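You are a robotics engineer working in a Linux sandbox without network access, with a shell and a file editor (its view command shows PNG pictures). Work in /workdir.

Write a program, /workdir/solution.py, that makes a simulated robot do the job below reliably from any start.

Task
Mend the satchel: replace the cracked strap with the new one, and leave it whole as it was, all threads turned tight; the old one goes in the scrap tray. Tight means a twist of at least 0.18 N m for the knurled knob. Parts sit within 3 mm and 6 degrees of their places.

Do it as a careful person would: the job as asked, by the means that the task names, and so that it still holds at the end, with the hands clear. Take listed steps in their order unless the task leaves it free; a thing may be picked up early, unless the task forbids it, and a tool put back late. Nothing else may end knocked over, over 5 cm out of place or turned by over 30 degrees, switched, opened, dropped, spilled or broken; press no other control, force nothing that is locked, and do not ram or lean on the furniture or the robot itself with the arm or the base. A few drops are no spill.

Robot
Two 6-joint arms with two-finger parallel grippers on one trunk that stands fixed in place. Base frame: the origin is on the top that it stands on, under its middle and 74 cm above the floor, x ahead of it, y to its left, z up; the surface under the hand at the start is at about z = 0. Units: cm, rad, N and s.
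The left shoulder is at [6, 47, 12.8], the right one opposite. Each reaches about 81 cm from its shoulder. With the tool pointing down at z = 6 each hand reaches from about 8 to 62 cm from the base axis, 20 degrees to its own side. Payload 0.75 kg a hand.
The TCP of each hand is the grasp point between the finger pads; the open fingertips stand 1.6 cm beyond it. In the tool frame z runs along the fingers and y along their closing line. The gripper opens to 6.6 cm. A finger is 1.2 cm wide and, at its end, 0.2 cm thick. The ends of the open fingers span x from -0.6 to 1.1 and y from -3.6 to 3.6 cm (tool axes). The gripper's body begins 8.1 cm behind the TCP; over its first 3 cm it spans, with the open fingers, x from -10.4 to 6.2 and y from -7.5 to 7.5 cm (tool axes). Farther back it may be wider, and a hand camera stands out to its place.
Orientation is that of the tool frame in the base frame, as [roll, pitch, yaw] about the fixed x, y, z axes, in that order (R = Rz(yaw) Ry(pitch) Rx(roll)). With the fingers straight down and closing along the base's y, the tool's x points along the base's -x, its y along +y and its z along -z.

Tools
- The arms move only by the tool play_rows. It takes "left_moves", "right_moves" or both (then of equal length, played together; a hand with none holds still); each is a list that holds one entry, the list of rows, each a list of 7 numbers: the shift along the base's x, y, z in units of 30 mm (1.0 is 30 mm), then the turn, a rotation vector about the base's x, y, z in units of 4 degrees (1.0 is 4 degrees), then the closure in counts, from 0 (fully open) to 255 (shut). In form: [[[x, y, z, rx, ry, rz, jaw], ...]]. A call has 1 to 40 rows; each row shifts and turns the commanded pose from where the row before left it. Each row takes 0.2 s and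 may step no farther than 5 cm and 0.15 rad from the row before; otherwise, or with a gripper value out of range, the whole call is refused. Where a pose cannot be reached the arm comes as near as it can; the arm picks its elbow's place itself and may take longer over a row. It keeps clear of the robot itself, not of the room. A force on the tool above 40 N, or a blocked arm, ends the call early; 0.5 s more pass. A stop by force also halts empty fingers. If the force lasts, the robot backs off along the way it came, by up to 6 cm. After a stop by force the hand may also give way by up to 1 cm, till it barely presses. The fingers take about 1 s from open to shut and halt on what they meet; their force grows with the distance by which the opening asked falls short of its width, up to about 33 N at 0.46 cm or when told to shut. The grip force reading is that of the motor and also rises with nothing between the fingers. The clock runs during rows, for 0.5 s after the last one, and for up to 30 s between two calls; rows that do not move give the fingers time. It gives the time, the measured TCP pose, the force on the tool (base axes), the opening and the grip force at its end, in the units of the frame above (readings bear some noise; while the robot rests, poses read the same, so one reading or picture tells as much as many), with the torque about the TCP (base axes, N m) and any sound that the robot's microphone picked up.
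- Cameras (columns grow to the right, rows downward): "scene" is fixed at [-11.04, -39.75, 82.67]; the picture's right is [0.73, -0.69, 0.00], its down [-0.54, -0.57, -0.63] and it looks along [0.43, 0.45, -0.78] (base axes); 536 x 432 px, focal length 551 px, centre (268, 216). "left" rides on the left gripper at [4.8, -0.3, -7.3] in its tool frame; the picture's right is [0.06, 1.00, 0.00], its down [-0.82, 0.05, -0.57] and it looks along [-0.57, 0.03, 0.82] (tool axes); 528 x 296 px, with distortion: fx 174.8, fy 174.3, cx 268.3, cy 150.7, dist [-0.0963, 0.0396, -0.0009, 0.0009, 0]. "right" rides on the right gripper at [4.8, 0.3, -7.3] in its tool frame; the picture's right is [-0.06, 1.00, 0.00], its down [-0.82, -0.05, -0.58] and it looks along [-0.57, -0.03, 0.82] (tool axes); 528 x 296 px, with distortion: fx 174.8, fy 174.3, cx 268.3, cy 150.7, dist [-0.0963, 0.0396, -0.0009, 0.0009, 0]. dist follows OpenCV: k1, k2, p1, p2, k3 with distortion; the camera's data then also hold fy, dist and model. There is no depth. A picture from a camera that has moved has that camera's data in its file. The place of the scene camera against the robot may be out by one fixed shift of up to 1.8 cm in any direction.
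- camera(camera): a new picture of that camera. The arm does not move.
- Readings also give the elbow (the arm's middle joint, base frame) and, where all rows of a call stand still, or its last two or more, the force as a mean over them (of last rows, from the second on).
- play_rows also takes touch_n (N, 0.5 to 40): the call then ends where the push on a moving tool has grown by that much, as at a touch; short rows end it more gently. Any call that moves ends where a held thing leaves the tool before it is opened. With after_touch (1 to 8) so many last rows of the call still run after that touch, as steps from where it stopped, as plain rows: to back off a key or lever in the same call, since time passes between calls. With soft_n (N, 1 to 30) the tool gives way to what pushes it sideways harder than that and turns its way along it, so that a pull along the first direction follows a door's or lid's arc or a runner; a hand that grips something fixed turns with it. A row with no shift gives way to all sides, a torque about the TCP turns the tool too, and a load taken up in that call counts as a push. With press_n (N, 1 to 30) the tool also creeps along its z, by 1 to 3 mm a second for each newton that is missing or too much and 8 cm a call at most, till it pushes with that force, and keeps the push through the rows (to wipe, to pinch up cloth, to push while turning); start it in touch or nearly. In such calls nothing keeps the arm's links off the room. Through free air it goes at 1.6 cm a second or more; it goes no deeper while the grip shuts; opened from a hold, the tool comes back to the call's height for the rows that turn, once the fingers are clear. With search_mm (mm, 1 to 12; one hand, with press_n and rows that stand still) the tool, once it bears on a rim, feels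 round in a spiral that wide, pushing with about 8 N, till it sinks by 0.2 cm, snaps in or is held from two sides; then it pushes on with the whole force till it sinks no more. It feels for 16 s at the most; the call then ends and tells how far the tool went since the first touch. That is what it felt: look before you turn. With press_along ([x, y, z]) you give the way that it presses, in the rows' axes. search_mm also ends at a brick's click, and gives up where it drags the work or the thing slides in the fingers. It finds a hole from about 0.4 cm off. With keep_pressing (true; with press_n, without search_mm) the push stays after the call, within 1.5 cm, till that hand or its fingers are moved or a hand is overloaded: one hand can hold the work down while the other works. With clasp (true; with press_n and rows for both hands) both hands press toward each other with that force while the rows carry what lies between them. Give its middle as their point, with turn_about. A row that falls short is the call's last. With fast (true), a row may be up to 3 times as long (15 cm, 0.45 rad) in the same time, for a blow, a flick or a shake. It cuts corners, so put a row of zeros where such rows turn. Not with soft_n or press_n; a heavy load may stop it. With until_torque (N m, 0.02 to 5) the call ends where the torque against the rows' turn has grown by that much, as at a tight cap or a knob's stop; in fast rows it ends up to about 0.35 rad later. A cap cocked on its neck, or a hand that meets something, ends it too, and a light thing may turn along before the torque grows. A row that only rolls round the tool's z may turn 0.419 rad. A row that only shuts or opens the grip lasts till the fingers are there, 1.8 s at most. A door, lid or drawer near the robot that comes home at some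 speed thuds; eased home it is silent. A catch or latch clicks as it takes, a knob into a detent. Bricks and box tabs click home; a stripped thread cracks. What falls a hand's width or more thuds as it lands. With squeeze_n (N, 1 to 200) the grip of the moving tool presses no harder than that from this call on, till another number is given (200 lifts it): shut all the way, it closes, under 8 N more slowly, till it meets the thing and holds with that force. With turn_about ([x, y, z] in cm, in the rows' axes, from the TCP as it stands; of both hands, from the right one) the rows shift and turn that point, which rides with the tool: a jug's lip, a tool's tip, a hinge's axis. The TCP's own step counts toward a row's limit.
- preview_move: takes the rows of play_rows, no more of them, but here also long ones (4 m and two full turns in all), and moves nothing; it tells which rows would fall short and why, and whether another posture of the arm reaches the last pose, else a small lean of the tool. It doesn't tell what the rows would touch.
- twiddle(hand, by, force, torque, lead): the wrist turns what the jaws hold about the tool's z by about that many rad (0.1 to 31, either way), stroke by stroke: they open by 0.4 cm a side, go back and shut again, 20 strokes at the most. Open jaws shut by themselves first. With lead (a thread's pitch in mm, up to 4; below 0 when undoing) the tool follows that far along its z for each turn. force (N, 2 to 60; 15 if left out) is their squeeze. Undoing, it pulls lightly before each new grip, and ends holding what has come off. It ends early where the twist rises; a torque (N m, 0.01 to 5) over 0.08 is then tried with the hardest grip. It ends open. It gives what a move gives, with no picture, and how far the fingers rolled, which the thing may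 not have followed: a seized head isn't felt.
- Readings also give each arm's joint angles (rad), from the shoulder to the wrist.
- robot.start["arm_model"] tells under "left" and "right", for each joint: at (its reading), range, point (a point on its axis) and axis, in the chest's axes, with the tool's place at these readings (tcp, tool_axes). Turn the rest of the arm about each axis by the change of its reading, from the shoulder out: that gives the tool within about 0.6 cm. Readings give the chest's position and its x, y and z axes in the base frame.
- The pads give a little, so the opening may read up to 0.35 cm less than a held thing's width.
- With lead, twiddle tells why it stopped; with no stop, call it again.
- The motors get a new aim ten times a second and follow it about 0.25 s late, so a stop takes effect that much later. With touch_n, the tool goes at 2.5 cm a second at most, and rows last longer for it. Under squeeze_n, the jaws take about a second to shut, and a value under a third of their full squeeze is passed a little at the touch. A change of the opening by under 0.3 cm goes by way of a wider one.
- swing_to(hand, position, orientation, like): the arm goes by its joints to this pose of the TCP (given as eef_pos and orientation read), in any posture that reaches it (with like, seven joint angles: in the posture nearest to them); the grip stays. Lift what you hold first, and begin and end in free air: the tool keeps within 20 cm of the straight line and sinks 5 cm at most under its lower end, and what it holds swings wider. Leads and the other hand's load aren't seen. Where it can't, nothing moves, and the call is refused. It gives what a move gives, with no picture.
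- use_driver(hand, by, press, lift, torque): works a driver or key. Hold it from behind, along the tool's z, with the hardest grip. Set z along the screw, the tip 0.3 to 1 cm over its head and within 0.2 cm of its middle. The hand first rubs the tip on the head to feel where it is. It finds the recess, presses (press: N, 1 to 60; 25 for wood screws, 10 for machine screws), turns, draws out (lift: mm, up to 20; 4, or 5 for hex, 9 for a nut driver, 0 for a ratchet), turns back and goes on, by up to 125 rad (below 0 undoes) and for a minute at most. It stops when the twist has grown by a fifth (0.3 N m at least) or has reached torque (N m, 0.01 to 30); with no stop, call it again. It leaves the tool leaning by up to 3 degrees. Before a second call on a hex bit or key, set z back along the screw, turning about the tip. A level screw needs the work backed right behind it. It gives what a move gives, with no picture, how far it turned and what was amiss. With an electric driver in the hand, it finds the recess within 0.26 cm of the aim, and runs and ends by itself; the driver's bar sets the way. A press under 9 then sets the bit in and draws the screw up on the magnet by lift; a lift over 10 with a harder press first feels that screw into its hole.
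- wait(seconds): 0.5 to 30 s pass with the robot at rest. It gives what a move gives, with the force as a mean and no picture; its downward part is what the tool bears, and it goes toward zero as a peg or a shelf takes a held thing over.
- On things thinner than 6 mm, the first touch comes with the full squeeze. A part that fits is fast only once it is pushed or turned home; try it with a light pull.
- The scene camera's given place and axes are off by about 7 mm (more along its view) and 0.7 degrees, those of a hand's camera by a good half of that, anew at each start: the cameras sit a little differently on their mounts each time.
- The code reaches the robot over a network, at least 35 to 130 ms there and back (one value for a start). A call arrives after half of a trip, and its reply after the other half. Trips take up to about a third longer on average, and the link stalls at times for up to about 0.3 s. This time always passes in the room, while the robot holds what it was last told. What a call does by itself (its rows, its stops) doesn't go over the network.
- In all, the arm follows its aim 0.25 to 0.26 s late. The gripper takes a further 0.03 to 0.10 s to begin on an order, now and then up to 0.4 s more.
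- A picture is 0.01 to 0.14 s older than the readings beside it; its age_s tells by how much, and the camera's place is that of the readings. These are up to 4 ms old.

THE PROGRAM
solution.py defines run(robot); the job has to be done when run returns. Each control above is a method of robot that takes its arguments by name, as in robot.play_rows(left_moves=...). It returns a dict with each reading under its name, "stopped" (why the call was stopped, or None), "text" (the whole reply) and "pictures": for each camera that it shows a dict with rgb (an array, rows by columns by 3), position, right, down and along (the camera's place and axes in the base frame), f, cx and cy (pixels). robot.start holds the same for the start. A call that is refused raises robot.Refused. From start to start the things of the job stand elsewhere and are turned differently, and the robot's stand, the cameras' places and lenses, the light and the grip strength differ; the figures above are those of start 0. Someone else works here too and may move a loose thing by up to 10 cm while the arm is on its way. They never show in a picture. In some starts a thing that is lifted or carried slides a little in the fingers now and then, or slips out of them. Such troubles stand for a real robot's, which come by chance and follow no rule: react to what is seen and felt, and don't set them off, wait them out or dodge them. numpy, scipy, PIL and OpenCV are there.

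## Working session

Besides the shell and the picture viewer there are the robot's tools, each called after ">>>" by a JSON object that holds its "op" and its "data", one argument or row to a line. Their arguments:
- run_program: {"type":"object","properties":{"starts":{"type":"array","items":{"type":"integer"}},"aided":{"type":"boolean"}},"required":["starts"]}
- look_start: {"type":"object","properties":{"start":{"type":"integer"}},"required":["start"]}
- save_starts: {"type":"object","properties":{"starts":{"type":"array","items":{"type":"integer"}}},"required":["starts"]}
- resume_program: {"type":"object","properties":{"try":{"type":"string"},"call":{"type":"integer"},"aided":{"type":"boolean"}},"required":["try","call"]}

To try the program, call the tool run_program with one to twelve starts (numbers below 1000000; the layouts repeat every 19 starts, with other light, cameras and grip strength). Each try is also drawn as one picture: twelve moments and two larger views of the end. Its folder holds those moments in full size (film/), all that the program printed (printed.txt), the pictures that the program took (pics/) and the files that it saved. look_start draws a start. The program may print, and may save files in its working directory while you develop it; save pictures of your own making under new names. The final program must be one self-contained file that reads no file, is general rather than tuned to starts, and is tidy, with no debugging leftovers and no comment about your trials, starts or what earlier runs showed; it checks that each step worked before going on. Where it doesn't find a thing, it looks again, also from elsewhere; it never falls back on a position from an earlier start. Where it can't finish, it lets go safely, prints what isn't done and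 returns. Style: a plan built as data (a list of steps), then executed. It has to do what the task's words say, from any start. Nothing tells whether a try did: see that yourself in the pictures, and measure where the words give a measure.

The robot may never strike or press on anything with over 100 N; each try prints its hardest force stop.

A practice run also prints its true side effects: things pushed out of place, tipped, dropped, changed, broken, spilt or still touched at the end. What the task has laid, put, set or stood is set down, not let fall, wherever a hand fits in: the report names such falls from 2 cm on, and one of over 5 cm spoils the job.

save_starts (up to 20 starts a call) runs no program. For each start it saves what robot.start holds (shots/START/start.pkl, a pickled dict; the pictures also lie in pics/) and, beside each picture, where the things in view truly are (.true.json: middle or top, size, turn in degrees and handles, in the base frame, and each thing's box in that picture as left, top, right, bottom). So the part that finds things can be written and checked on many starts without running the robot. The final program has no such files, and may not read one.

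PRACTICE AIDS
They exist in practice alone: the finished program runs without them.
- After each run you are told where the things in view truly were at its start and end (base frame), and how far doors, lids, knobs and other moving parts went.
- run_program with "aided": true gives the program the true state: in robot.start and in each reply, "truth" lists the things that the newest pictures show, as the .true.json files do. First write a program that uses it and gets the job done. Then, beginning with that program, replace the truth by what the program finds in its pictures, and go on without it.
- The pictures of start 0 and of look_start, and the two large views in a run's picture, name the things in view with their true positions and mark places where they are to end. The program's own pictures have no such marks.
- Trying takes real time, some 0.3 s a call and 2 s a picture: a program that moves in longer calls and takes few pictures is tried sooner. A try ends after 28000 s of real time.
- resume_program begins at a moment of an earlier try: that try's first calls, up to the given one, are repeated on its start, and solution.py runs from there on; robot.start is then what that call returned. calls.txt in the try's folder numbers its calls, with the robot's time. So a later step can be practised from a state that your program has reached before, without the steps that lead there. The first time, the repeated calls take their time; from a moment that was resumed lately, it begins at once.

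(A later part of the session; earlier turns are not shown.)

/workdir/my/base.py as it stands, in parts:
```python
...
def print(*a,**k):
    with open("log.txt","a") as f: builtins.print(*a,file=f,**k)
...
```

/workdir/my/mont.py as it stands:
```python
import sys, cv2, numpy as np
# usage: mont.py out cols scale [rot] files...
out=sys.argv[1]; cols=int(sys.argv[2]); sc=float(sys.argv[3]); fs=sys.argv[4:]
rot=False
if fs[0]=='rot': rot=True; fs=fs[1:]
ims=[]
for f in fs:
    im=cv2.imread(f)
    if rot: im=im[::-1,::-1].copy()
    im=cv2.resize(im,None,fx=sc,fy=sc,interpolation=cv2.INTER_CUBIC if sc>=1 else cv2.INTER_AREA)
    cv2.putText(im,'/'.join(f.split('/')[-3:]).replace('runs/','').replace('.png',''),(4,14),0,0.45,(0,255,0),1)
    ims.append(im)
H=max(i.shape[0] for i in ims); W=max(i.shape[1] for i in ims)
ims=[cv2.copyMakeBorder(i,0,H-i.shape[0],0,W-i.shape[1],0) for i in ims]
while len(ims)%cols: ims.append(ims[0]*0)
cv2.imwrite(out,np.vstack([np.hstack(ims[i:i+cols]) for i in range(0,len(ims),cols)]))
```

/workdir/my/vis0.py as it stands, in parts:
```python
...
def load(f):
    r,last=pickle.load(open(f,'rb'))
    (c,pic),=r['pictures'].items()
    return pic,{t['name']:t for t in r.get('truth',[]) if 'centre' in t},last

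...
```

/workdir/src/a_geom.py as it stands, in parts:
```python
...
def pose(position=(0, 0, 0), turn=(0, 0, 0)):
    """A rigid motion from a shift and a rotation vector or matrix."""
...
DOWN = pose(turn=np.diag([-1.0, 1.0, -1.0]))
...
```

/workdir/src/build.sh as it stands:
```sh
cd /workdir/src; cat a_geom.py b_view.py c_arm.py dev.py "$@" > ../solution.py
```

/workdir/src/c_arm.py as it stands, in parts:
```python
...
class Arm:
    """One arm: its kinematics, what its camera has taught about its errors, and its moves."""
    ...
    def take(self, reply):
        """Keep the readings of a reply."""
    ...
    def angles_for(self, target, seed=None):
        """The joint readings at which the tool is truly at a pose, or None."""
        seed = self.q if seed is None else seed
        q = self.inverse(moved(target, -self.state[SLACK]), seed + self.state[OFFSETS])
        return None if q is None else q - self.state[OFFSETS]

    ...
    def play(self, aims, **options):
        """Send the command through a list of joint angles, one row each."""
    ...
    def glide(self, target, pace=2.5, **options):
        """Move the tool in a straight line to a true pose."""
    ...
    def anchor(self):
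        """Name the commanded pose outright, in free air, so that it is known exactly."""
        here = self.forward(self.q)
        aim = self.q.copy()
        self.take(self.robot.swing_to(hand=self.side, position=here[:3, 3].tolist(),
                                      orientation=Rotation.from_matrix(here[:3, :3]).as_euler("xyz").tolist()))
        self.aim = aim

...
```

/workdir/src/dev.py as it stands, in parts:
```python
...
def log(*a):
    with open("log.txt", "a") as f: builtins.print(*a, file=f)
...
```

```bash
cd /workdir; grep -v "true new\|true cracked" runs/013_start5/log.txt | cut -c1-200; python my/mont.py my/a.png 2 1.5 runs/013_start5/{free,up,over,b2}.png
```

```text
left mount True [ 0.16 -0.    0.41 -0.15  0.25 -0.09]
right mount True [ 0.35  0.28  0.11 -0.35 -0.31 -0.26]
snap b0 True 72 tool in satchel [-1.14 -4.47 12.78 -6.36 -0.75  0.  ] w 6.59
    true knurled knob [26.7, -1.4, 7.2] -86.0 0 [6.4, 8.0]
snap b1 True 91 tool in satchel [-1.98 -0.31  7.53 -1.42  0.32  0.04] w 6.59
    true knurled knob [26.7, -1.4, 7.2] -86.0 0 [6.4, 8.0]
snap b2 True 82 tool in satchel [-0.36  0.06  4.09 -0.37  0.29  0.15] w 4.0
    true knurled knob [26.7, -1.4, 7.2] -86.0 0 [6.4, 8.0]
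   settled t 25.1 tool [ 0.03 -0.01  2.4   0.32 -0.28 -0.03] lead [ 3. -5. -8.  5.  3. -9.] F [-0.4, 0.4, 1.3] M [-0.04, 0.0, 0.0] w 4.0 0.1  
   wound t 27.2 tool [  -0.23   -0.09    2.11   -0.52    0.07 -106.5 ] lead [  2. -11.  -9.  -1.  -3.   9.] F [-1.4, -2.2, 0.8] M [0.03, -0.01, 0.06] w 3.98 0.1  
   grip t 28.6 tool [  -0.07   -0.21    2.06   -0.68   -0.1  -106.89] lead [  5. -12.  -8.   1.  -6.   5.] F [-0.3, -2.2, 2.9] M [-0.08, -0.11, 0.05] w 2.51 18.2  
   half t 31.7 tool [-0.02  0.07  2.11  0.21 -0.16 72.34] lead [  3. -12.  -7.   2.   5. -11.] F [0.8, 2.3, 3.3] M [-0.01, -0.14, -0.06] w 2.51 18.8  
   rolled t 34.7 tool [  -0.11   -0.13    2.15   -0.43   -0.29 -129.48] lead [  2. -11.  -6.   4.  -6. -10.] F [-0.8, -3.7, 3.6] M [-0.11, -0.12, -0.05] w 2.51 18.3  
   back t 39.6 tool [-0.41  0.02  1.96 -0.35  0.43  1.24] lead [ -3. -14.  -8.  -1.  -4.   9.] F [-0.1, -0.5, -0.6] M [-0.04, 0.0, 0.05] w 4.02 0.0  
snap s0 True 75 tool in satchel [-0.33  0.03  1.98 -0.28  0.34  1.26] w 4.02
    true knurled knob [26.7, -1.4, 7.3] -114.0 0 [6.5, 8.1]
   settled t 41.7 tool [ 0.03 -0.04  2.36 -0.2   0.35  0.  ] lead [  5. -11.  -0.   1.  -7.  -5.] F [0.1, -0.4, 0.5] M [0.02, 0.0, 0.0] w 4.02 0.0  
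   wound t 43.9 tool [  -0.2    -0.07    2.08   -0.78    0.01 -106.33] lead [  2. -12.  -8.  -0.  -2.  11.] F [-0.9, -1.4, 0.2] M [0.01, 0.0, 0.04] w 4.0 0.0  
   grip t 45.4 tool [  -0.02   -0.08    2.07   -0.72   -0.12 -106.68] lead [  5. -15.  -4.   2.  -3.   7.] F [-0.3, -2.8, -0.1] M [0.0, -0.1, 0.0] w 2.5 19.3  
   half t 48.7 tool [ 0.01 -0.    2.08 -0.1   0.31 72.42] lead [  3. -14.  -5.   4.   1. -10.] F [0.8, 1.0, 5.2] M [-0.09, -0.03, -0.05] w 2.5 19.3  
   rolled t 51.7 tool [  -0.02   -0.08    2.11   -0.62   -0.29 -129.61] lead [  4. -14.  -5.   3.  -2. -11.] F [-1.3, -2.6, 3.6] M [-0.06, -0.12, -0.06] w 2.5 19.3  
   back t 56.6 tool [-0.35 -0.06  1.98 -0.62  0.55  1.24] lead [ -1. -14.  -9.   1.  -4.  10.] F [-0.6, -1.7, 0.4] M [-0.03, 0.01, 0.02] w 3.98 0.0  
snap s1 True 74 tool in satchel [-0.31 -0.01  1.98 -0.68  0.59  1.23] w 3.98
    true knurled knob [26.6, -1.5, 7.4] -138.0 0 [6.6, 8.2]
   settled t 58.6 tool [ 0.05  0.02  2.51  0.24 -0.2   0.05] lead [ 5. -7. -6.  3.  2. -5.] F [-0.9, 1.6, 1.3] M [-0.05, -0.01, -0.02] w 3.98 0.2  
   wound t 60.8 tool [  -0.09    0.06    2.18   -0.05    0.23 -106.09] lead [  4. -12.  -8.  -1.   7.  15.] F [1.0, 1.7, 1.4] M [-0.04, 0.02, 0.02] w 3.98 0.0  
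   grip t 62.4 tool [  -0.04   -0.11    2.15   -0.27   -0.16 -106.56] lead [  5. -12. -10.   3.   2.   7.] F [1.7, 0.6, 5.6] M [-0.14, 0.05, 0.0] w 2.5 18.6  
   half t 65.5 tool [-0.05 -0.02  2.18 -0.01  0.1  72.41] lead [  4. -12.  -9.   2.   3. -12.] F [0.0, -0.5, -0.1] M [0.08, -0.1, -0.1] w 2.5 18.9  
   rolled t 68.5 tool [  -0.14   -0.18    2.22   -0.63   -0.58 -129.4 ] lead [  3. -12.  -7.   4.  -8. -10.] F [-1.3, -3.1, -0.3] M [-0.02, -0.13, -0.11] w 2.5 18.6  
   back t 73.4 tool [-0.4   0.02  2.02 -0.37  0.39  1.59] lead [ -2. -14. -11.  -1.  -0.  16.] F [-1.0, -1.0, 0.0] M [0.0, -0.04, 0.03] w 4.0 0.0  
snap s2 True 77 tool in satchel [-0.31  0.15  2.   -0.32  0.4   1.45] w 4.0
    true knurled knob [26.5, -1.6, 7.5] -161.0 0 [6.7, 8.3]
   settled t 75.5 tool [-0.05 -0.    2.62  0.26  0.13  0.28] lead [ 5. -5. -9. -1.  3.  1.] F [-0.5, 0.2, 0.8] M [-0.01, -0.04, -0.02] w 4.0 0.1  
   wound t 77.8 tool [  -0.16   -0.11    2.34   -0.71    0.03 -106.24] lead [  5. -11.  -9.  -2.  -2.  15.] F [-0.4, -2.1, -0.6] M [0.02, 0.02, 0.06] w 4.0 0.1  
   grip t 79.3 tool [  -0.05   -0.13    2.32   -0.48   -0.26 -106.76] lead [  5. -11.  -8.   4.  -0.   5.] F [0.8, -1.3, 5.1] M [-0.08, 0.04, 0.01] w 2.51 19.0  
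   half t 82.5 tool [ 0.04  0.09  2.36  0.24 -0.19 72.25] lead [  5. -10.  -8.   2.  10. -11.] F [1.6, 3.0, 3.9] M [0.08, -0.12, -0.07] w 2.51 19.3  
   rolled t 85.5 tool [  -0.08   -0.12    2.4    -0.35   -0.41 -129.25] lead [  4. -10.  -8.   5.  -1.  -6.] F [0.7, -1.4, 5.2] M [0.0, -0.13, -0.05] w 2.51 18.9  
   back t 90.6 tool [-0.12 -0.03  2.32 -0.19  0.2   1.21] lead [  3. -11.  -9.   1.   2.  14.] F [-0.1, -0.5, 0.7] M [-0.01, -0.01, 0.07] w 4.02 0.1  
snap s3 True 75 tool in satchel [-0.1  -0.    2.35 -0.23  0.21  1.17] w 4.02
    true knurled knob [26.5, -1.6, 7.6] 177.0 0 [6.8, 8.4]
   settled t 100.5 tool [-0.04  0.09  2.71  0.04 -0.18  0.12] lead [  3.  -4. -10.   4.   6.  -1.] F [0.2, 0.4, 0.2] M [-0.02, 0.04, 0.02] w 4.02 0.0  
   wound t 102.7 tool [  -0.24   -0.1     2.32   -1.03   -0.4  -106.32] lead [  3. -11. -11.   1.  -3.  11.] F [-0.8, -1.4, -0.3] M [-0.01, 0.02, 0.04] w 4.02 0.0  
   grip t 104.2 tool [  -0.07   -0.17    2.35   -0.93   -0.5  -106.63] lead [  5. -11. -10.   3.  -3.   8.] F [0.0, -2.4, 1.5] M [-0.07, -0.1, 0.06] w 2.5 18.7  
   rolled t 106.4 tool [ 0.15 -0.04  2.36 -0.44 -0.1  -0.64] lead [  6. -12.  -9.   6.   5. -11.] F [1.3, 1.8, 0.5] M [-0.05, -0.11, -0.05] w 2.5 18.9  
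total 4.053490387643731
   relative 74 [ 0.21 -0.01  2.35 -0.42 -0.15 -0.52]
   pull t 107.7 tool [ 0.07 -0.01  2.41 -0.35  0.01  0.07] lead [  6. -41. -41.   4.  13.   2.] F [1.5, 0.9, -10.2] M [0.0, -0.03, -0.07] w 2.5 18.5  
   relative 75 [ 0.21  0.01  2.36 -0.34  0.03  0.12]
snap s4 True 79 tool in satchel [ 0.18 -0.07  2.2  -0.32  0.1   0.14] w 4.0
    true knurled knob [26.3, -1.7, 7.6] -76.0 0 [6.8, 8.4]
   settled t 111.5 tool [ 0.03 -0.03  2.67 -0.14  0.19 -0.13] lead [ 5. -6. -8.  1.  2. -1.] F [0.1, 0.6, 0.9] M [0.01, 0.05, -0.03] w 4.0 0.0  
   wound t 113.7 tool [  -0.08   -0.15    2.53   -0.82   -0.27 -105.98] lead [ 5. -8. -9.  2. -3. 16.] F [-0.7, -1.3, 0.9] M [-0.02, 0.01, 0.05] w 4.0 0.1  
   grip t 115.0 tool [  -0.03   -0.11    2.52   -0.62   -0.28 -106.54] lead [ 5. -8. -9.  3. -0.  6.] F [0.2, -1.6, 1.3] M [0.08, -0.06, 0.0] w 2.53 18.7  
   rolled t 117.2 tool [ 0.1  -0.02  2.55 -0.31 -0.09 -0.5 ] lead [  4.  -9.  -7.   7.   4. -10.] F [2.0, 1.6, 5.0] M [-0.11, -0.05, -0.08] w 2.53 18.3  
total 4.350327931012515
   relative 78 [ 0.11  0.02  2.53 -0.42 -0.1  -0.48]
   pull t 118.4 tool [ 0.08  0.05  2.89 -0.29  0.04 -0.2 ] lead [  4. -39. -28.   4.   0.  -4.] F [-0.5, -2.2, -11.8] M [0.0, 0.0, -0.05] w 2.53 18.6  
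   relative 73 [ 0.09  0.03  2.57 -0.4  -1.67 -0.32]
snap s5 True 80 tool in satchel [ 0.13  0.05  2.54 -0.38  0.18 -0.32] w 4.02
    true knurled knob [26.2, -1.5, 7.6] 31.0 0 [6.8, 8.4]
   settled t 122.3 tool [-0.04 -0.    2.67  0.22  0.04 -0.06] lead [  5.  -3. -15.  -1.  11.  -1.] F [0.9, 0.3, 0.9] M [-0.05, 0.0, -0.07] w 4.02 0.0  
   wound t 124.5 tool [  -0.21   -0.15    2.47   -0.63   -0.27 -106.01] lead [  3.  -6. -16.   2.   3.  12.] F [-1.7, -2.9, -0.4] M [0.03, -0.06, 0.04] w 4.02 0.1  
   grip t 125.9 tool [  -0.1    -0.22    2.46   -0.68   -0.54 -106.22] lead [  4.  -8. -13.   5.  -0.   9.] F [0.1, -1.0, 2.8] M [-0.08, 0.02, 0.06] w 2.54 18.6  
   rolled t 128.0 tool [ 0.19 -0.03  2.47 -0.11 -0.22 -0.39] lead [  7.  -9. -11.   6.  10.  -6.] F [1.1, 2.0, 2.9] M [-0.11, -0.1, -0.03] w 2.54 18.6  
total 4.647205471360512
   relative 74 [ 0.25  0.01  2.48 -0.12 -0.19 -0.27]
   pull t 129.3 tool [-0.01 -0.13  2.65 -0.51  0.21 -0.1 ] lead [  5. -39. -38.   2.   3.  -1.] F [-0.7, -1.5, -10.9] M [0.06, -0.03, -0.06] w 2.54 18.6  
   relative 73 [ 0.25  0.01  2.5  -0.47 -0.34  0.02]
snap s6 True 81 tool in satchel [ 0.27  0.04  2.43 -0.19  0.25  0.19] w 4.03
    true knurled knob [25.9, -1.6, 7.7] 136.0 0 [6.9, 8.5]
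   settled t 133.2 tool [-0.02  0.04  2.81 -0.08 -0.06  0.32] lead [ 4. -5. -9.  2.  5.  3.] F [-0.7, -0.2, 0.8] M [0.04, -0.02, -0.02] w 4.03 0.1  
   wound t 135.3 tool [  -0.19   -0.06    2.51   -0.61   -0.39 -105.28] lead [  1.  -8. -13.   2.   4.  14.] F [-0.4, -1.0, -0.3] M [0.04, -0.02, 0.01] w 4.03 0.1  
   grip t 136.7 tool [  -0.07   -0.08    2.49   -0.44   -0.56 -105.8 ] lead [  2.  -9. -13.   6.   5.   5.] F [0.7, -0.7, 0.5] M [0.1, -0.03, -0.01] w 2.51 18.7  
   rolled t 138.9 tool [ 0.05  0.    2.52 -0.46 -0.24 -0.33] lead [  3. -10. -10.   8.   7. -10.] F [2.5, 0.6, 2.9] M [0.03, -0.07, -0.09] w 2.51 18.7  
total 4.942528164568645
   relative 75 [ 0.14  0.02  2.53 -0.48 -0.25 -0.25]
   pull t 140.1 tool [-0.11 -0.06  2.57 -0.56  0.21  0.07] lead [  3. -40. -42.   1.   9.  -1.] F [-0.2, -1.3, -11.0] M [0.14, -0.03, -0.04] w 2.51 18.7  
   relative 76 [ 0.14  0.03  2.53 -0.58  0.22  0.22]
snap s7 True 82 tool in satchel [ 0.14  0.02  2.53 -0.58  0.21  0.33] w 4.02
    true knurled knob [25.6, -1.7, 7.7] -118.0 0 [6.9, 8.5]
   settled t 149.9 tool [ 0.01 -0.02  2.93  0.18 -0.06  0.13] lead [  2.  -2. -10.   3.   4.  -3.] F [1.4, 0.2, 1.4] M [-0.01, 0.03, -0.02] w 4.02 0.1  
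   wound t 152.1 tool [  -0.09   -0.14    2.62   -0.46   -0.08 -105.08] lead [  2.  -6. -13.   3.   3.  15.] F [0.0, 0.0, 0.7] M [-0.04, 0.01, 0.04] w 4.02 0.0  
   grip t 153.6 tool [  -0.06   -0.19    2.51   -0.59   -0.37 -105.69] lead [  2.  -9. -13.   6.   2.   3.] F [0.4, -1.6, 5.6] M [-0.09, 0.03, 0.02] w 2.51 18.8  
   rolled t 155.8 tool [ 0.16 -0.06  2.54 -0.1  -0.17 -0.23] lead [  4.  -9. -12.   8.  10.  -9.] F [1.8, -0.3, 0.0] M [0.08, -0.12, -0.09] w 2.51 18.9  
total 5.2375075039075005
   relative 75 [ 0.24  0.02  2.54 -0.07 -0.1  -0.22]
   pull t 157.0 tool [ 0.01 -0.15  2.72 -0.5   0.19  0.11] lead [  3. -39. -38.   5.   3.  -3.] F [-0.9, -2.5, -11.6] M [0.01, 0.01, -0.03] w 2.51 18.3  
   relative 74 [ 0.22  0.01  2.57 -0.4  -0.55 -0.32]
snap s8 True 76 tool in satchel [ 0.13 -0.04  2.43 -0.23  0.27 -0.01] w 4.02
    true knurled knob [25.2, -1.7, 7.7] -11.0 0 [6.9, 8.5]
   settled t 161.0 tool [-0.02 -0.01  2.95  0.15 -0.23  0.01] lead [  1.   1. -12.   6.   7.  -6.] F [0.9, -0.1, 0.8] M [-0.04, 0.02, -0.05] w 4.02 0.0  
   wound t 163.3 tool [  -0.18   -0.17    2.53   -0.77   -0.21 -105.24] lead [  1.  -6. -14.   2.   1.  10.] F [-0.4, -1.7, 1.0] M [0.03, 0.03, 0.06] w 4.02 0.0  
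   grip t 164.6 tool [  -0.04   -0.17    2.53   -0.45   -0.43 -105.35] lead [  2.  -6. -14.   7.   4.   7.] F [0.5, -1.5, -0.6] M [0.07, 0.0, 0.01] w 2.54 18.7  
   rolled t 166.8 tool [ 0.08 -0.08  2.56 -0.2  -0.04 -0.48] lead [  3.  -7. -13.   6.   8. -12.] F [2.1, 2.2, 1.0] M [-0.06, -0.04, -0.07] w 2.53 18.8  
total 5.532156106136208
   relative 74 [ 0.18 -0.01  2.56 -0.19 -0.01 -0.53]
   pull t 168.0 tool [-0.01 -0.12  2.86 -0.54  0.28 -0.12] lead [  3. -37. -35.   4.  -1.  -5.] F [-0.7, -2.3, -11.8] M [-0.01, -0.02, -0.01] w 2.54 17.9  
   relative 73 [ 0.16 -0.01  2.57 -0.51 -1.29 -0.1 ]
snap s9 True 36 tool in satchel [ 0.04 -0.02  2.59 -0.44 -0.11  0.27] w 4.03
    true knurled knob [24.9, -1.8, 7.7] 94.0 0 [6.9, 8.5]
   settled t 171.9 tool [0.01 0.01 2.81 0.26 0.29 0.04] lead [  4.  -0. -13.  -2.   9.  -0.] F [0.4, 0.8, 1.7] M [-0.04, 0.02, -0.04] w 4.03 0.1  
   wound t 174.1 tool [  -0.23   -0.23    2.33   -1.43   -0.53 -105.16] lead [  0. -11. -13.   4.  -5.   9.] F [-1.0, -3.6, -0.1] M [0.01, 0.04, 0.05] w 4.03 0.0  
   grip t 175.6 tool [  -0.19   -0.23    2.33   -1.3    -0.63 -105.4 ] lead [  0. -11. -13.   6.  -3.   4.] F [-0.3, -2.0, 0.0] M [0.04, -0.03, 0.01] w 2.5 18.1  
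   rolled t 178.0 tool [ 0.07 -0.    2.34 -0.42  0.1   0.19] lead [  2. -11. -10.   7.   9.  -2.] F [1.8, 0.4, 1.0] M [-0.02, -0.11, -0.07] w 2.5 18.4  
total 5.8266027849360915
   relative 72 [ 0.23 -0.02  2.3  -0.41  0.37  0.23]
   pull t 179.2 tool [-0.08 -0.02  2.62 -0.61  0.62  0.13] lead [  2. -41. -34.   0.   1.  -1.] F [-0.4, -2.0, -11.6] M [0.11, -0.03, -0.06] w 2.5 18.4  
   relative 75 [ 0.22  0.    2.34 -0.61 -0.36  0.6 ]
snap s10 True 70 tool in satchel [ 0.22  0.05  2.34 -0.88  0.78  0.71] w 3.98
    true knurled knob [24.7, -1.7, 7.8] -162.0 0 [7.0, 8.6]
   settled t 185.3 tool [-0.01  0.02  2.85 -0.   -0.02  0.04] lead [  1.  -4. -10.   4.   8.  -2.] F [-0.4, 0.6, 1.0] M [0.02, 0.03, -0.02] w 3.98 0.1  
   wound t 187.5 tool [  -0.17   -0.22    2.55   -1.03   -0.38 -104.07] lead [  1.  -9. -13.   2.  -0.  13.] F [-0.6, -2.1, -0.3] M [0.05, -0.01, 0.05] w 3.98 0.1  
   grip t 188.8 tool [  -0.08   -0.24    2.56   -0.86   -0.55 -104.33] lead [  2.  -8. -13.   6.   1.   8.] F [0.3, -0.3, 4.5] M [-0.09, -0.04, 0.03] w 2.5 18.9  
   rolled t 191.0 tool [ 0.21 -0.06  2.56 -0.19 -0.16 -0.6 ] lead [  4.  -9. -12.   8.  13. -11.] F [3.2, 4.8, 2.3] M [-0.02, -0.02, -0.07] w 2.48 17.7  
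total 6.118190547624892
   relative 78 [ 0.31 -0.04  2.58 -0.03 -0.16 -0.61]
   pull t 192.2 tool [ 0.2   0.32  3.5   0.75 -0.28 -0.15] lead [  3. -32. -24.   2.  10.  -3.] F [0.3, 0.4, -1.1] M [-0.05, 0.01, -0.03] w 2.48 17.5  
   relative 76 [ 0.28  0.32  3.48  1.06 -0.07 -0.12]
snap free True 68 tool in satchel [ 0.26  0.37  3.49  0.9  -0.2  -0.22] w 2.48
    true knurled knob [24.6, -1.4, 8.7] -57.0 1 [7.9, 9.5]
snap up True 73 tool in satchel [ 0.12 -0.14  4.73 -1.23  0.55 -0.11] w 2.5
    true knurled knob [24.4, -2.0, 10.0] -57.0 1 [9.2, 10.8]
snap over True 40 tool in satchel [ 2.72 -6.95  2.5  -1.72  0.84  0.39] w 2.48
    true knurled knob [27.4, -8.6, 7.7] -57.0 2 [6.9, 8.6]
```

View /workdir/my/a.png

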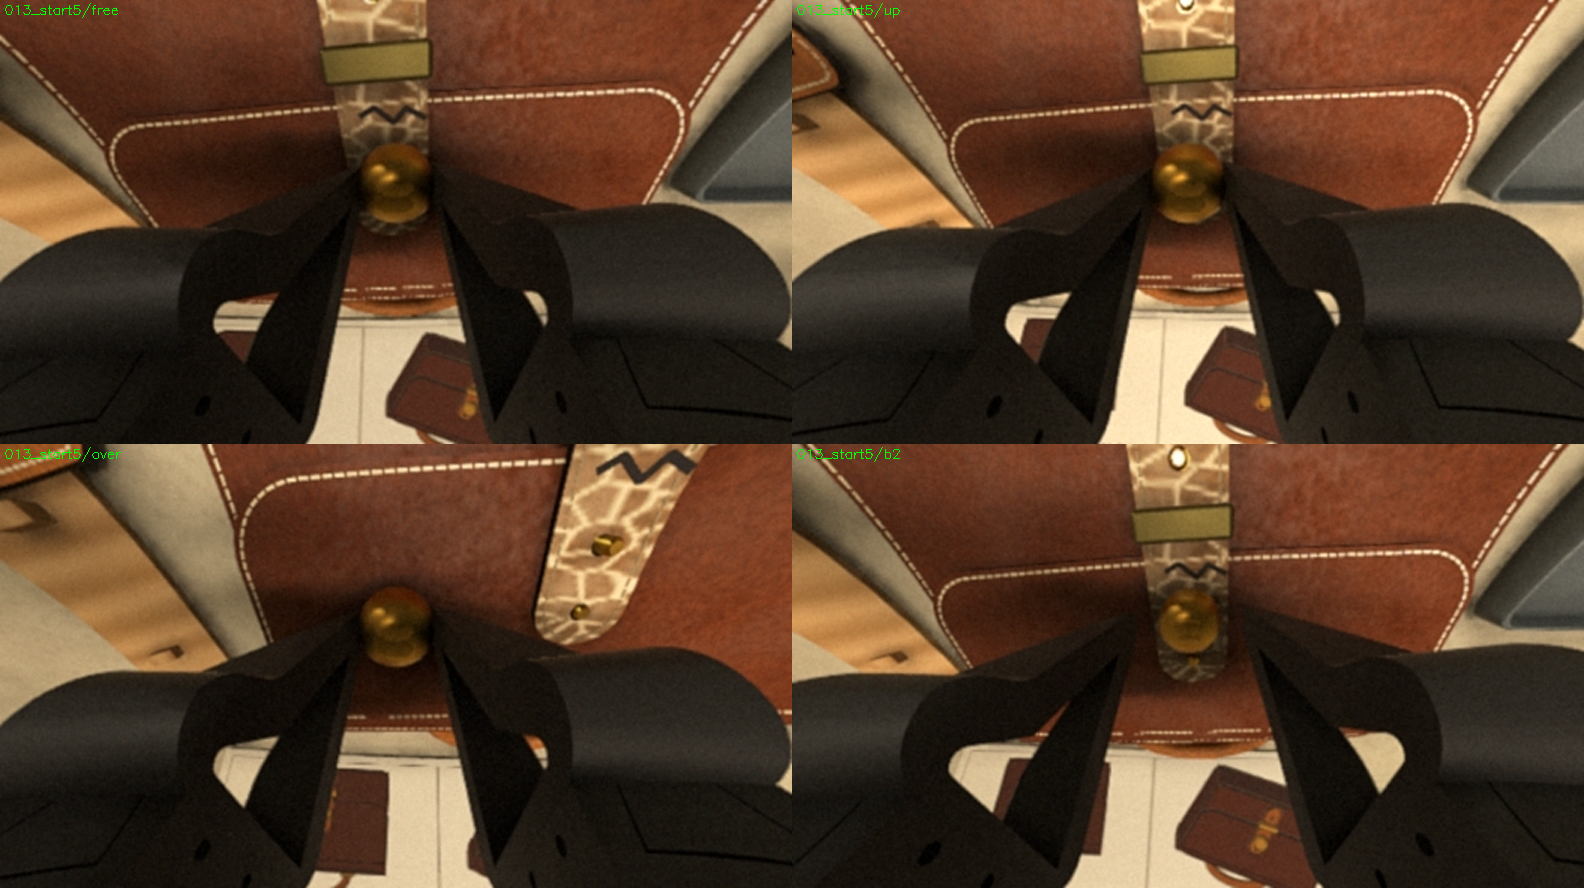

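```bash
cd /workdir/src; cat > x5.py <<'E'
def run(robot):
    arms = {h: Arm(robot, h) for h in ('left', 'right')}
    rng=np.random.default_rng(int(abs(robot.start['right_eef_pos'][0])*100))
    out=[]
    for h, s in (('left', 1), ('right', -1)):
        a = arms[h]; a.take(arms['left'].reply)
        a.glide(pose((32, 26 * s, 22)) @ DOWN); a.anchor()
    for h, s in (('left', 1), ('right', -1)):
        a = arms[h]; a.take(robot.wait(seconds=0.5))
        for p in [(30,26,14),(40,24,14),(22,22,14),(26,8,16),(28,0,16),(22,-2,16),(32,2,16),(30,10,22),(36,32,14)]:
            yaw=rng.uniform(-1.2,1.2)
            t=pose((p[0],p[1]*s,p[2]),yaw*Z)@DOWN
            if a.angles_for(t) is None: continue
            try: a.glide(t)
            except Trouble as e: log(e); continue
            base=a.aim.copy()
            for k in range(2):
                sg=rng.choice([-1,1],6)
                for d in (1,-1):
                    sense=sg*d
                    a.play([base-sense*0.022,base-sense*0.045,base-sense*0.045,base-sense*0.03,base-sense*0.018,base-sense*0.008,base,base])
                    r=a.reply
                    out.append(dict(h=h,q=a.q.copy(),aim=a.aim.copy(),sense=sense,F=r[h+'_contact_force'],M=r[h+'_wrist_torque'],stop=r['stopped']))
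        a.glide(pose((32, 26 * s, 22)) @ DOWN)
    pickle.dump((out,robot.start['arm_model'],robot.start['chest position']),open('id.pkl','wb'))
E
sh build.sh x5.py
```

```text
(no output)
```

>>> {"op": "run_program", "data": {
  "starts": [5,14,16,0],
  "aided": true
}}

```text
start 5: the program ran to its end; ended at 231 s after 98 calls; force stops 0; side effects: none; picture: runs/014_start5/film.png
truly, at the start (base frame, cm): leather satchel middle [29.7, -1.2, 3.6], turned -86.0 degrees; new strap middle [22.3, -29.0, 1.4], turned 18.0 degrees; knurled knob middle [26.7, -1.4, 7.2], turned -86.0 degrees; cracked strap middle [24.1, -1.6, 6.6], turned -86.0 degrees; scrap tray top [20.7, 24.0, 0.4], turned -91.0 degrees; strap rest middle [29.1, -27.1, 0.9], turned -73.0 degrees; leaflet middle [53.9, -5.2, 13.3], turned -90.0 degrees; scrap tray middle [20.7, 24.0, 1.3], turned -91.0 degrees
truly, at the end (base frame, cm): leather satchel middle [29.7, -1.2, 3.6], turned -86.0 degrees; new strap middle [22.3, -29.0, 1.4], turned 18.0 degrees; knurled knob middle [26.7, -1.4, 7.2], turned -86.0 degrees; cracked strap middle [24.1, -1.6, 6.6], turned -86.0 degrees; scrap tray top [20.7, 24.0, 0.4], turned -91.0 degrees; strap rest middle [29.1, -27.1, 0.9], turned -73.0 degrees; scrap tray middle [20.7, 24.0, 1.3], turned -91.0 degrees; leaflet middle [53.9, -5.2, 13.3], turned -90.0 degrees; leaflet middle [29.9, 65.5, 13.3], turned -90.0 degrees

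start 14: the program ran to its end; ended at 233 s after 98 calls; force stops 0; side effects: none; picture: runs/014_start14/film.png
truly, at the start (base frame, cm): leather satchel middle [24.2, -0.8, 3.6], turned -75.0 degrees; new strap middle [36.5, -32.4, 0.6], turned -76.0 degrees; knurled knob middle [21.3, -1.6, 7.2], turned -75.0 degrees; cracked strap middle [18.8, -2.3, 6.6], turned -75.0 degrees; scrap tray top [43.4, 27.5, 0.4], turned -75.0 degrees; scrap tray middle [43.4, 27.5, 1.3], turned -75.0 degrees; strap rest middle [38.2, -25.5, 0.9], turned -85.0 degrees; leaflet middle [60.7, -5.4, 13.3], turned -84.0 degrees
truly, at the end (base frame, cm): leather satchel middle [24.2, -0.8, 3.6], turned -75.0 degrees; new strap middle [36.5, -32.4, 0.6], turned -76.0 degrees; knurled knob middle [21.3, -1.6, 7.2], turned -75.0 degrees; cracked strap middle [18.8, -2.3, 6.6], turned -75.0 degrees; scrap tray top [43.4, 27.5, 0.4], turned -75.0 degrees; strap rest middle [38.2, -25.5, 0.9], turned -85.0 degrees; scrap tray middle [43.4, 27.5, 1.3], turned -75.0 degrees; leaflet middle [60.7, -5.4, 13.3], turned -84.0 degrees

start 16: the program ran to its end; ended at 233 s after 98 calls; force stops 0; side effects: none; picture: runs/014_start16/film.png
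truly, at the start (base frame, cm): leather satchel middle [25.0, -1.4, 3.6], turned -91.0 degrees; new strap middle [26.9, -24.9, 1.4], turned 113.0 degrees; knurled knob middle [22.0, -1.4, 7.2], turned -91.0 degrees; cracked strap middle [19.4, -1.3, 6.6], turned -91.0 degrees; scrap tray top [16.7, 22.5, 0.4], turned -97.0 degrees; leaflet middle [53.5, 1.2, 13.3], turned -89.0 degrees; strap rest middle [21.9, -21.0, 0.9], turned -90.0 degrees; scrap tray middle [16.7, 22.5, 1.3], turned -97.0 degrees
truly, at the end (base frame, cm): leather satchel middle [25.0, -1.4, 3.6], turned -91.0 degrees; new strap middle [26.9, -24.9, 1.4], turned 113.0 degrees; knurled knob middle [22.0, -1.4, 7.2], turned -91.0 degrees; cracked strap middle [19.4, -1.3, 6.6], turned -91.0 degrees; scrap tray top [16.7, 22.5, 0.4], turned -97.0 degrees; strap rest middle [21.9, -21.0, 0.9], turned -90.0 degrees; scrap tray middle [16.7, 22.5, 1.3], turned -97.0 degrees; leaflet middle [53.5, 1.2, 13.3], turned -89.0 degrees

start 0: the program ran to its end; ended at 238 s after 98 calls; force stops 0; side effects: none; picture: runs/014_start0/film.png
truly, at the start (base frame, cm): leather satchel middle [35.8, -0.3, 3.6], turned -89.0 degrees; new strap middle [19.0, -7.1, 0.6], turned -171.0 degrees; knurled knob middle [32.8, -0.3, 7.2], turned -89.0 degrees; cracked strap middle [30.2, -0.4, 6.6], turned -89.0 degrees; scrap tray top [29.6, 22.6, 0.4], turned -107.0 degrees; scrap tray middle [29.6, 22.6, 1.3], turned -107.0 degrees; strap rest middle [31.0, -28.0, 0.9], turned -90.0 degrees; leaflet middle [59.7, -7.9, 13.3], turned -90.0 degrees
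truly, at the end (base frame, cm): leather satchel middle [35.8, -0.3, 3.6], turned -89.0 degrees; new strap middle [19.0, -7.1, 0.6], turned -171.0 degrees; knurled knob middle [32.8, -0.3, 7.2], turned -89.0 degrees; cracked strap middle [30.2, -0.4, 6.6], turned -89.0 degrees; scrap tray top [29.6, 22.6, 0.4], turned -107.0 degrees; strap rest middle [31.0, -28.0, 0.9], turned -90.0 degrees; scrap tray middle [29.6, 22.6, 1.3], turned -107.0 degrees; leaflet middle [59.7, -7.9, 13.3], turned -90.0 degrees; leaflet middle [34.9, 65.5, 13.3], turned -90.0 degrees
```

```bash
cd /workdir; cat > my/id1.py <<'E'
import pickle,numpy as np
np.set_printoptions(suppress=True,precision=1,linewidth=200)
for s in (5,14,16,0):
    out,model,chest=pickle.load(open(f'runs/014_start{s}/id.pkl','rb'))
    for h in ('left','right'):
        o=[x for x in out if x['h']==h]
        L=np.array([x['aim']-x['q'] for x in o])*1e3; S=np.array([x['sense'] for x in o]); Q=np.array([x['q'] for x in o])
        C=(L[0::2]+L[1::2])/2; P=(L[0::2]-L[1::2])/2*S[0::2]
        print(s,h,'play',P.mean(0),'sd',P.std(0),'centre',C.mean(0),'sd',C.std(0), 'stops',sum(bool(x['stop']) for x in o))
        if s==5:
            for i in range(len(C)): print('    ',np.round(Q[2*i],2).tolist(),C[i],P[i])
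E
python my/id1.py
```

```text
5 left play [ 5.1 11.5  7.5  1.3  2.4  5.3] sd [1.1 2.8 2.7 1.2 2.6 1.7] centre [  1.1 -17.3 -12.1   0.9   1.8   1.1] sd [1.3 4.  3.7 1.3 2.9 1.7] stops 0
     [0.71, -0.07, 1.97, -0.0, 1.26, 0.82] [ -0.7 -13.2  -9.4   1.2  -1.5  -2.3] [6.1 7.4 6.4 0.7 2.7 4.6]
     [0.73, -0.07, 1.99, -0.0, 1.26, 0.81] [ -0.8 -10.3 -11.    2.6  -3.6  -2.6] [ 5.8  7.2 10.8  1.2 -0.2  3.7]
     [0.6, 0.23, 1.61, -0.0, 1.34, -0.21] [ -0.7 -17.2  -9.7   0.6  -1.7   2.1] [ 6.5 10.9  9.1  2.3 -1.3  2.6]
     [0.6, 0.2, 1.63, 0.0, 1.33, -0.2] [  2.  -16.4 -10.6  -2.4   0.1   1.6] [ 4.6 14.9 13.1  2.6  4.9  7.6]
     [1.01, -0.14, 2.05, -0.0, 1.24, 1.14] [ -0.2 -10.8 -11.7   1.8   4.3  -0. ] [6.4 5.3 5.1 2.5 5.  5.5]
     [0.99, -0.13, 2.06, -0.0, 1.25, 1.14] [  3.6 -12.4  -9.2   1.4   1.4   0.6] [ 5.1 10.9  7.3 -0.6  1.8  5. ]
     [1.1, 0.29, 1.43, -0.0, 1.43, 0.19] [  1.9 -20.8  -7.8   0.    0.2   3.2] [ 5.7 12.8  2.7  2.   3.8  3. ]
     [1.1, 0.29, 1.43, -0.0, 1.43, 0.19] [  2.3 -19.4 -12.3   0.3   3.    2.4] [ 7.  12.7  4.   2.3  6.1  5.6]
     [1.13, 0.61, 0.93, 0.0, 1.63, 1.33] [  1.6 -19.8 -16.5   0.7   4.6   0.7] [ 6.  14.8 10.3  3.3 -0.9  2.8]
     [1.14, 0.61, 0.92, -0.0, 1.63, 1.33] [ -0.7 -22.7 -16.5   2.    3.5   1.5] [ 4.  11.9  6.6  0.9 -0.8  5.2]
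     [1.26, 0.59, 0.95, 0.01, 1.61, 1.1] [  2.5 -16.1 -19.5  -1.5   6.5   1.4] [ 4.1 14.2  5.5  3.1  1.1  5.2]
     [1.26, 0.59, 0.94, -0.0, 1.62, 1.09] [  1.5 -16.7 -17.7   2.6   3.7   0.8] [ 3.9 12.4 10.   1.5  2.7  5.4]
     [1.05, 0.62, 0.91, -0.0, 1.63, 1.78] [  1.8 -24.3 -13.2   1.3   3.    3.9] [ 4.7 14.3  4.   0.8  6.6  8.7]
     [1.05, 0.64, 0.91, -0.0, 1.63, 1.77] [  1.1 -19.5 -16.6   1.7   5.4  -0.3] [ 3.4 14.7  9.   0.8  1.9  8. ]
     [1.0, 0.3, 1.22, 0.0, 1.64, 1.27] [  2.  -20.6  -7.7  -0.    0.1   4.1] [ 5.3 10.6  9.8  0.6  2.   4.1]
     [1.0, 0.32, 1.22, -0.0, 1.65, 1.29] [  0.4 -22.   -6.4   2.6  -3.3   0.9] [ 3.8 13.4  8.7  1.3  2.9  4.3]
     [0.47, -0.01, 1.92, -0.0, 1.26, -0.55] [  0.4 -14.6 -11.    0.1   3.6   0.6] [ 5.1 10.3  6.5 -1.6  6.2  6.1]
     [0.46, -0.03, 1.91, -0.0, 1.26, -0.57] [  2.2 -14.5 -10.1   1.8   2.8   1.8] [ 3.5  8.7  6.3  0.7 -1.9  7.7]
5 right play [ 5.7 10.5  8.6  1.8  1.5  5.5] sd [1.  2.4 2.2 0.9 1.9 1.8] centre [ -0.4 -16.9 -11.9   0.8   1.9  -0.3] sd [1.3 5.5 4.3 1.3 2.6 1.6] stops 0
     [0.72, -0.06, 1.97, 0.0, 1.26, 1.77] [  3.1 -10.4 -12.8  -2.2   3.7   2.2] [ 6.5 10.8  9.8  2.9  3.4  7.6]
     [0.72, -0.07, 1.98, 0.0, 1.26, 1.77] [  1.9 -11.5  -5.   -0.2  -1.1   2.5] [6.1 5.  8.7 1.3 0.3 3.7]
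     [0.59, 0.23, 1.61, -0.0, 1.33, -0.26] [ -1.4 -15.3 -15.1   2.4   5.4  -0.8] [ 5.9 11.9 10.5  0.9  3.9  3. ]
     [0.6, 0.21, 1.61, -0.0, 1.33, -0.28] [  1.4 -12.7 -18.5  -0.7   5.8  -0.6] [ 4.6 10.1  8.3  1.7  2.4  9.2]
     [1.0, -0.16, 2.07, 0.0, 1.25, 0.0] [ -0.8  -7.9 -15.3   1.5   3.6  -0.6] [6.5 7.8 9.3 2.1 2.  3.2]
     [1.0, -0.15, 2.07, -0.0, 1.25, -0.01] [ -1.6 -10.3 -12.3  -0.8   2.6   0.1] [5.  6.5 8.2 2.9 2.4 6.7]
     [1.09, 0.29, 1.42, 0.0, 1.44, 1.73] [ -1.3 -19.6 -14.   -0.2   1.9  -0.2] [ 7.  10.5 10.   3.6  2.6  4.7]
     [1.09, 0.29, 1.42, -0.0, 1.44, 1.73] [ -1.3 -20.   -8.5   1.    0.6  -2.1] [4.9 9.5 7.5 0.5 1.7 5.9]
     [1.13, 0.64, 0.9, -0.0, 1.64, 1.47] [  0.  -25.6  -5.6   1.6  -3.   -0.9] [ 5.1 14.  11.5  2.4  4.7  5.1]
     [1.13, 0.62, 0.91, 0.0, 1.64, 1.47] [ -0.6 -26.3  -3.2   0.6  -3.6   1.6] [ 7.  11.8  3.4  3.  -2.   5.9]
     [1.25, 0.6, 0.95, -0.0, 1.62, 1.18] [ -0.8 -23.1  -9.    2.3  -0.    1.4] [ 5.5 12.3  5.   0.6  2.5  5.4]
     [1.26, 0.6, 0.93, -0.0, 1.62, 1.17] [  0.2 -22.   -9.8   2.3   0.7   1. ] [ 5.7 13.3  8.7  1.6 -0.7  5.4]
     [1.05, 0.62, 0.91, 0.0, 1.63, 1.1] [ -0.1 -23.1 -16.8   0.9   2.4   0.7] [ 4.  12.3  6.1  0.8 -0.5  6.2]
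     [1.04, 0.61, 0.9, -0.0, 1.63, 1.11] [ -1.6 -18.3 -18.3   2.1   5.1  -2.2] [ 4.2 12.7 12.4  1.6 -1.   3.9]
     [1.0, 0.31, 1.22, -0.0, 1.64, 1.34] [ -0.5 -16.9 -13.9   0.2   3.1   0.2] [ 5.  11.9  9.3  2.3  3.1  6.4]
     [1.0, 0.31, 1.24, -0.0, 1.64, 1.34] [ -1.  -16.6 -13.9   2.7   4.   -2.9] [5.7 9.6 9.3 0.8 1.1 8.5]
     [0.47, -0.03, 1.93, -0.0, 1.26, 0.29] [ -2.2 -12.1 -12.6   0.4   3.2  -2.8] [ 7.8  7.9  6.4  2.3 -1.2  3. ]
     [0.47, -0.03, 1.93, 0.0, 1.26, 0.3] [ -0.3 -13.   -9.1   0.8  -0.3  -1.9] [ 6.  10.4 10.4  1.1  2.4  4.3]
14 left play [ 4.2 10.6  6.9  2.1  2.   3.9] sd [1.1 2.5 2.5 1.6 2.  1.6] centre [ -0.3 -17.   -9.1   1.   -0.    0.3] sd [0.8 5.2 3.4 1.2 2.5 1.3] stops 0
14 right play [ 4.1 11.   8.9  2.5  2.3  6.2] sd [0.9 2.3 2.5 1.5 1.8 1.6] centre [  0.6 -17.8  -7.9   0.7  -1.8  -0.1] sd [1.  5.2 2.4 1.2 2.1 1.7] stops 0
16 left play [ 6.  11.9  6.8  2.3  1.5  4.6] sd [1.2 2.7 2.4 1.4 2.2 2.3] centre [  0.4 -18.4  -9.9  -1.    1.3   1.1] sd [1.4 5.6 2.9 1.6 2.8 2.2] stops 0
16 right play [ 4.5 11.   7.7  2.4  1.8  5. ] sd [1.1 2.4 2.2 1.5 1.9 2.4] centre [ -0.2 -18.5  -4.5  -0.8  -4.2   1. ] sd [1.2 5.5 3.9 2.  2.7 1.7] stops 0
0 left play [ 4.3 10.8 10.   2.8  2.1  6. ] sd [1.8 3.  3.6 1.5 2.7 2.2] centre [  0.5 -15.  -11.4  -0.4  -0.7   1. ] sd [1.7 3.6 2.8 1.5 2.  1.9] stops 0
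0 right play [ 5.9 11.2  5.9  2.7  1.5  6.2] sd [0.9 3.2 3.5 1.4 2.6 2. ] centre [  1.6 -17.8  -7.3  -0.4  -2.3   2.4] sd [0.8 5.8 3.4 1.3 3.2 1.6] stops 0
```

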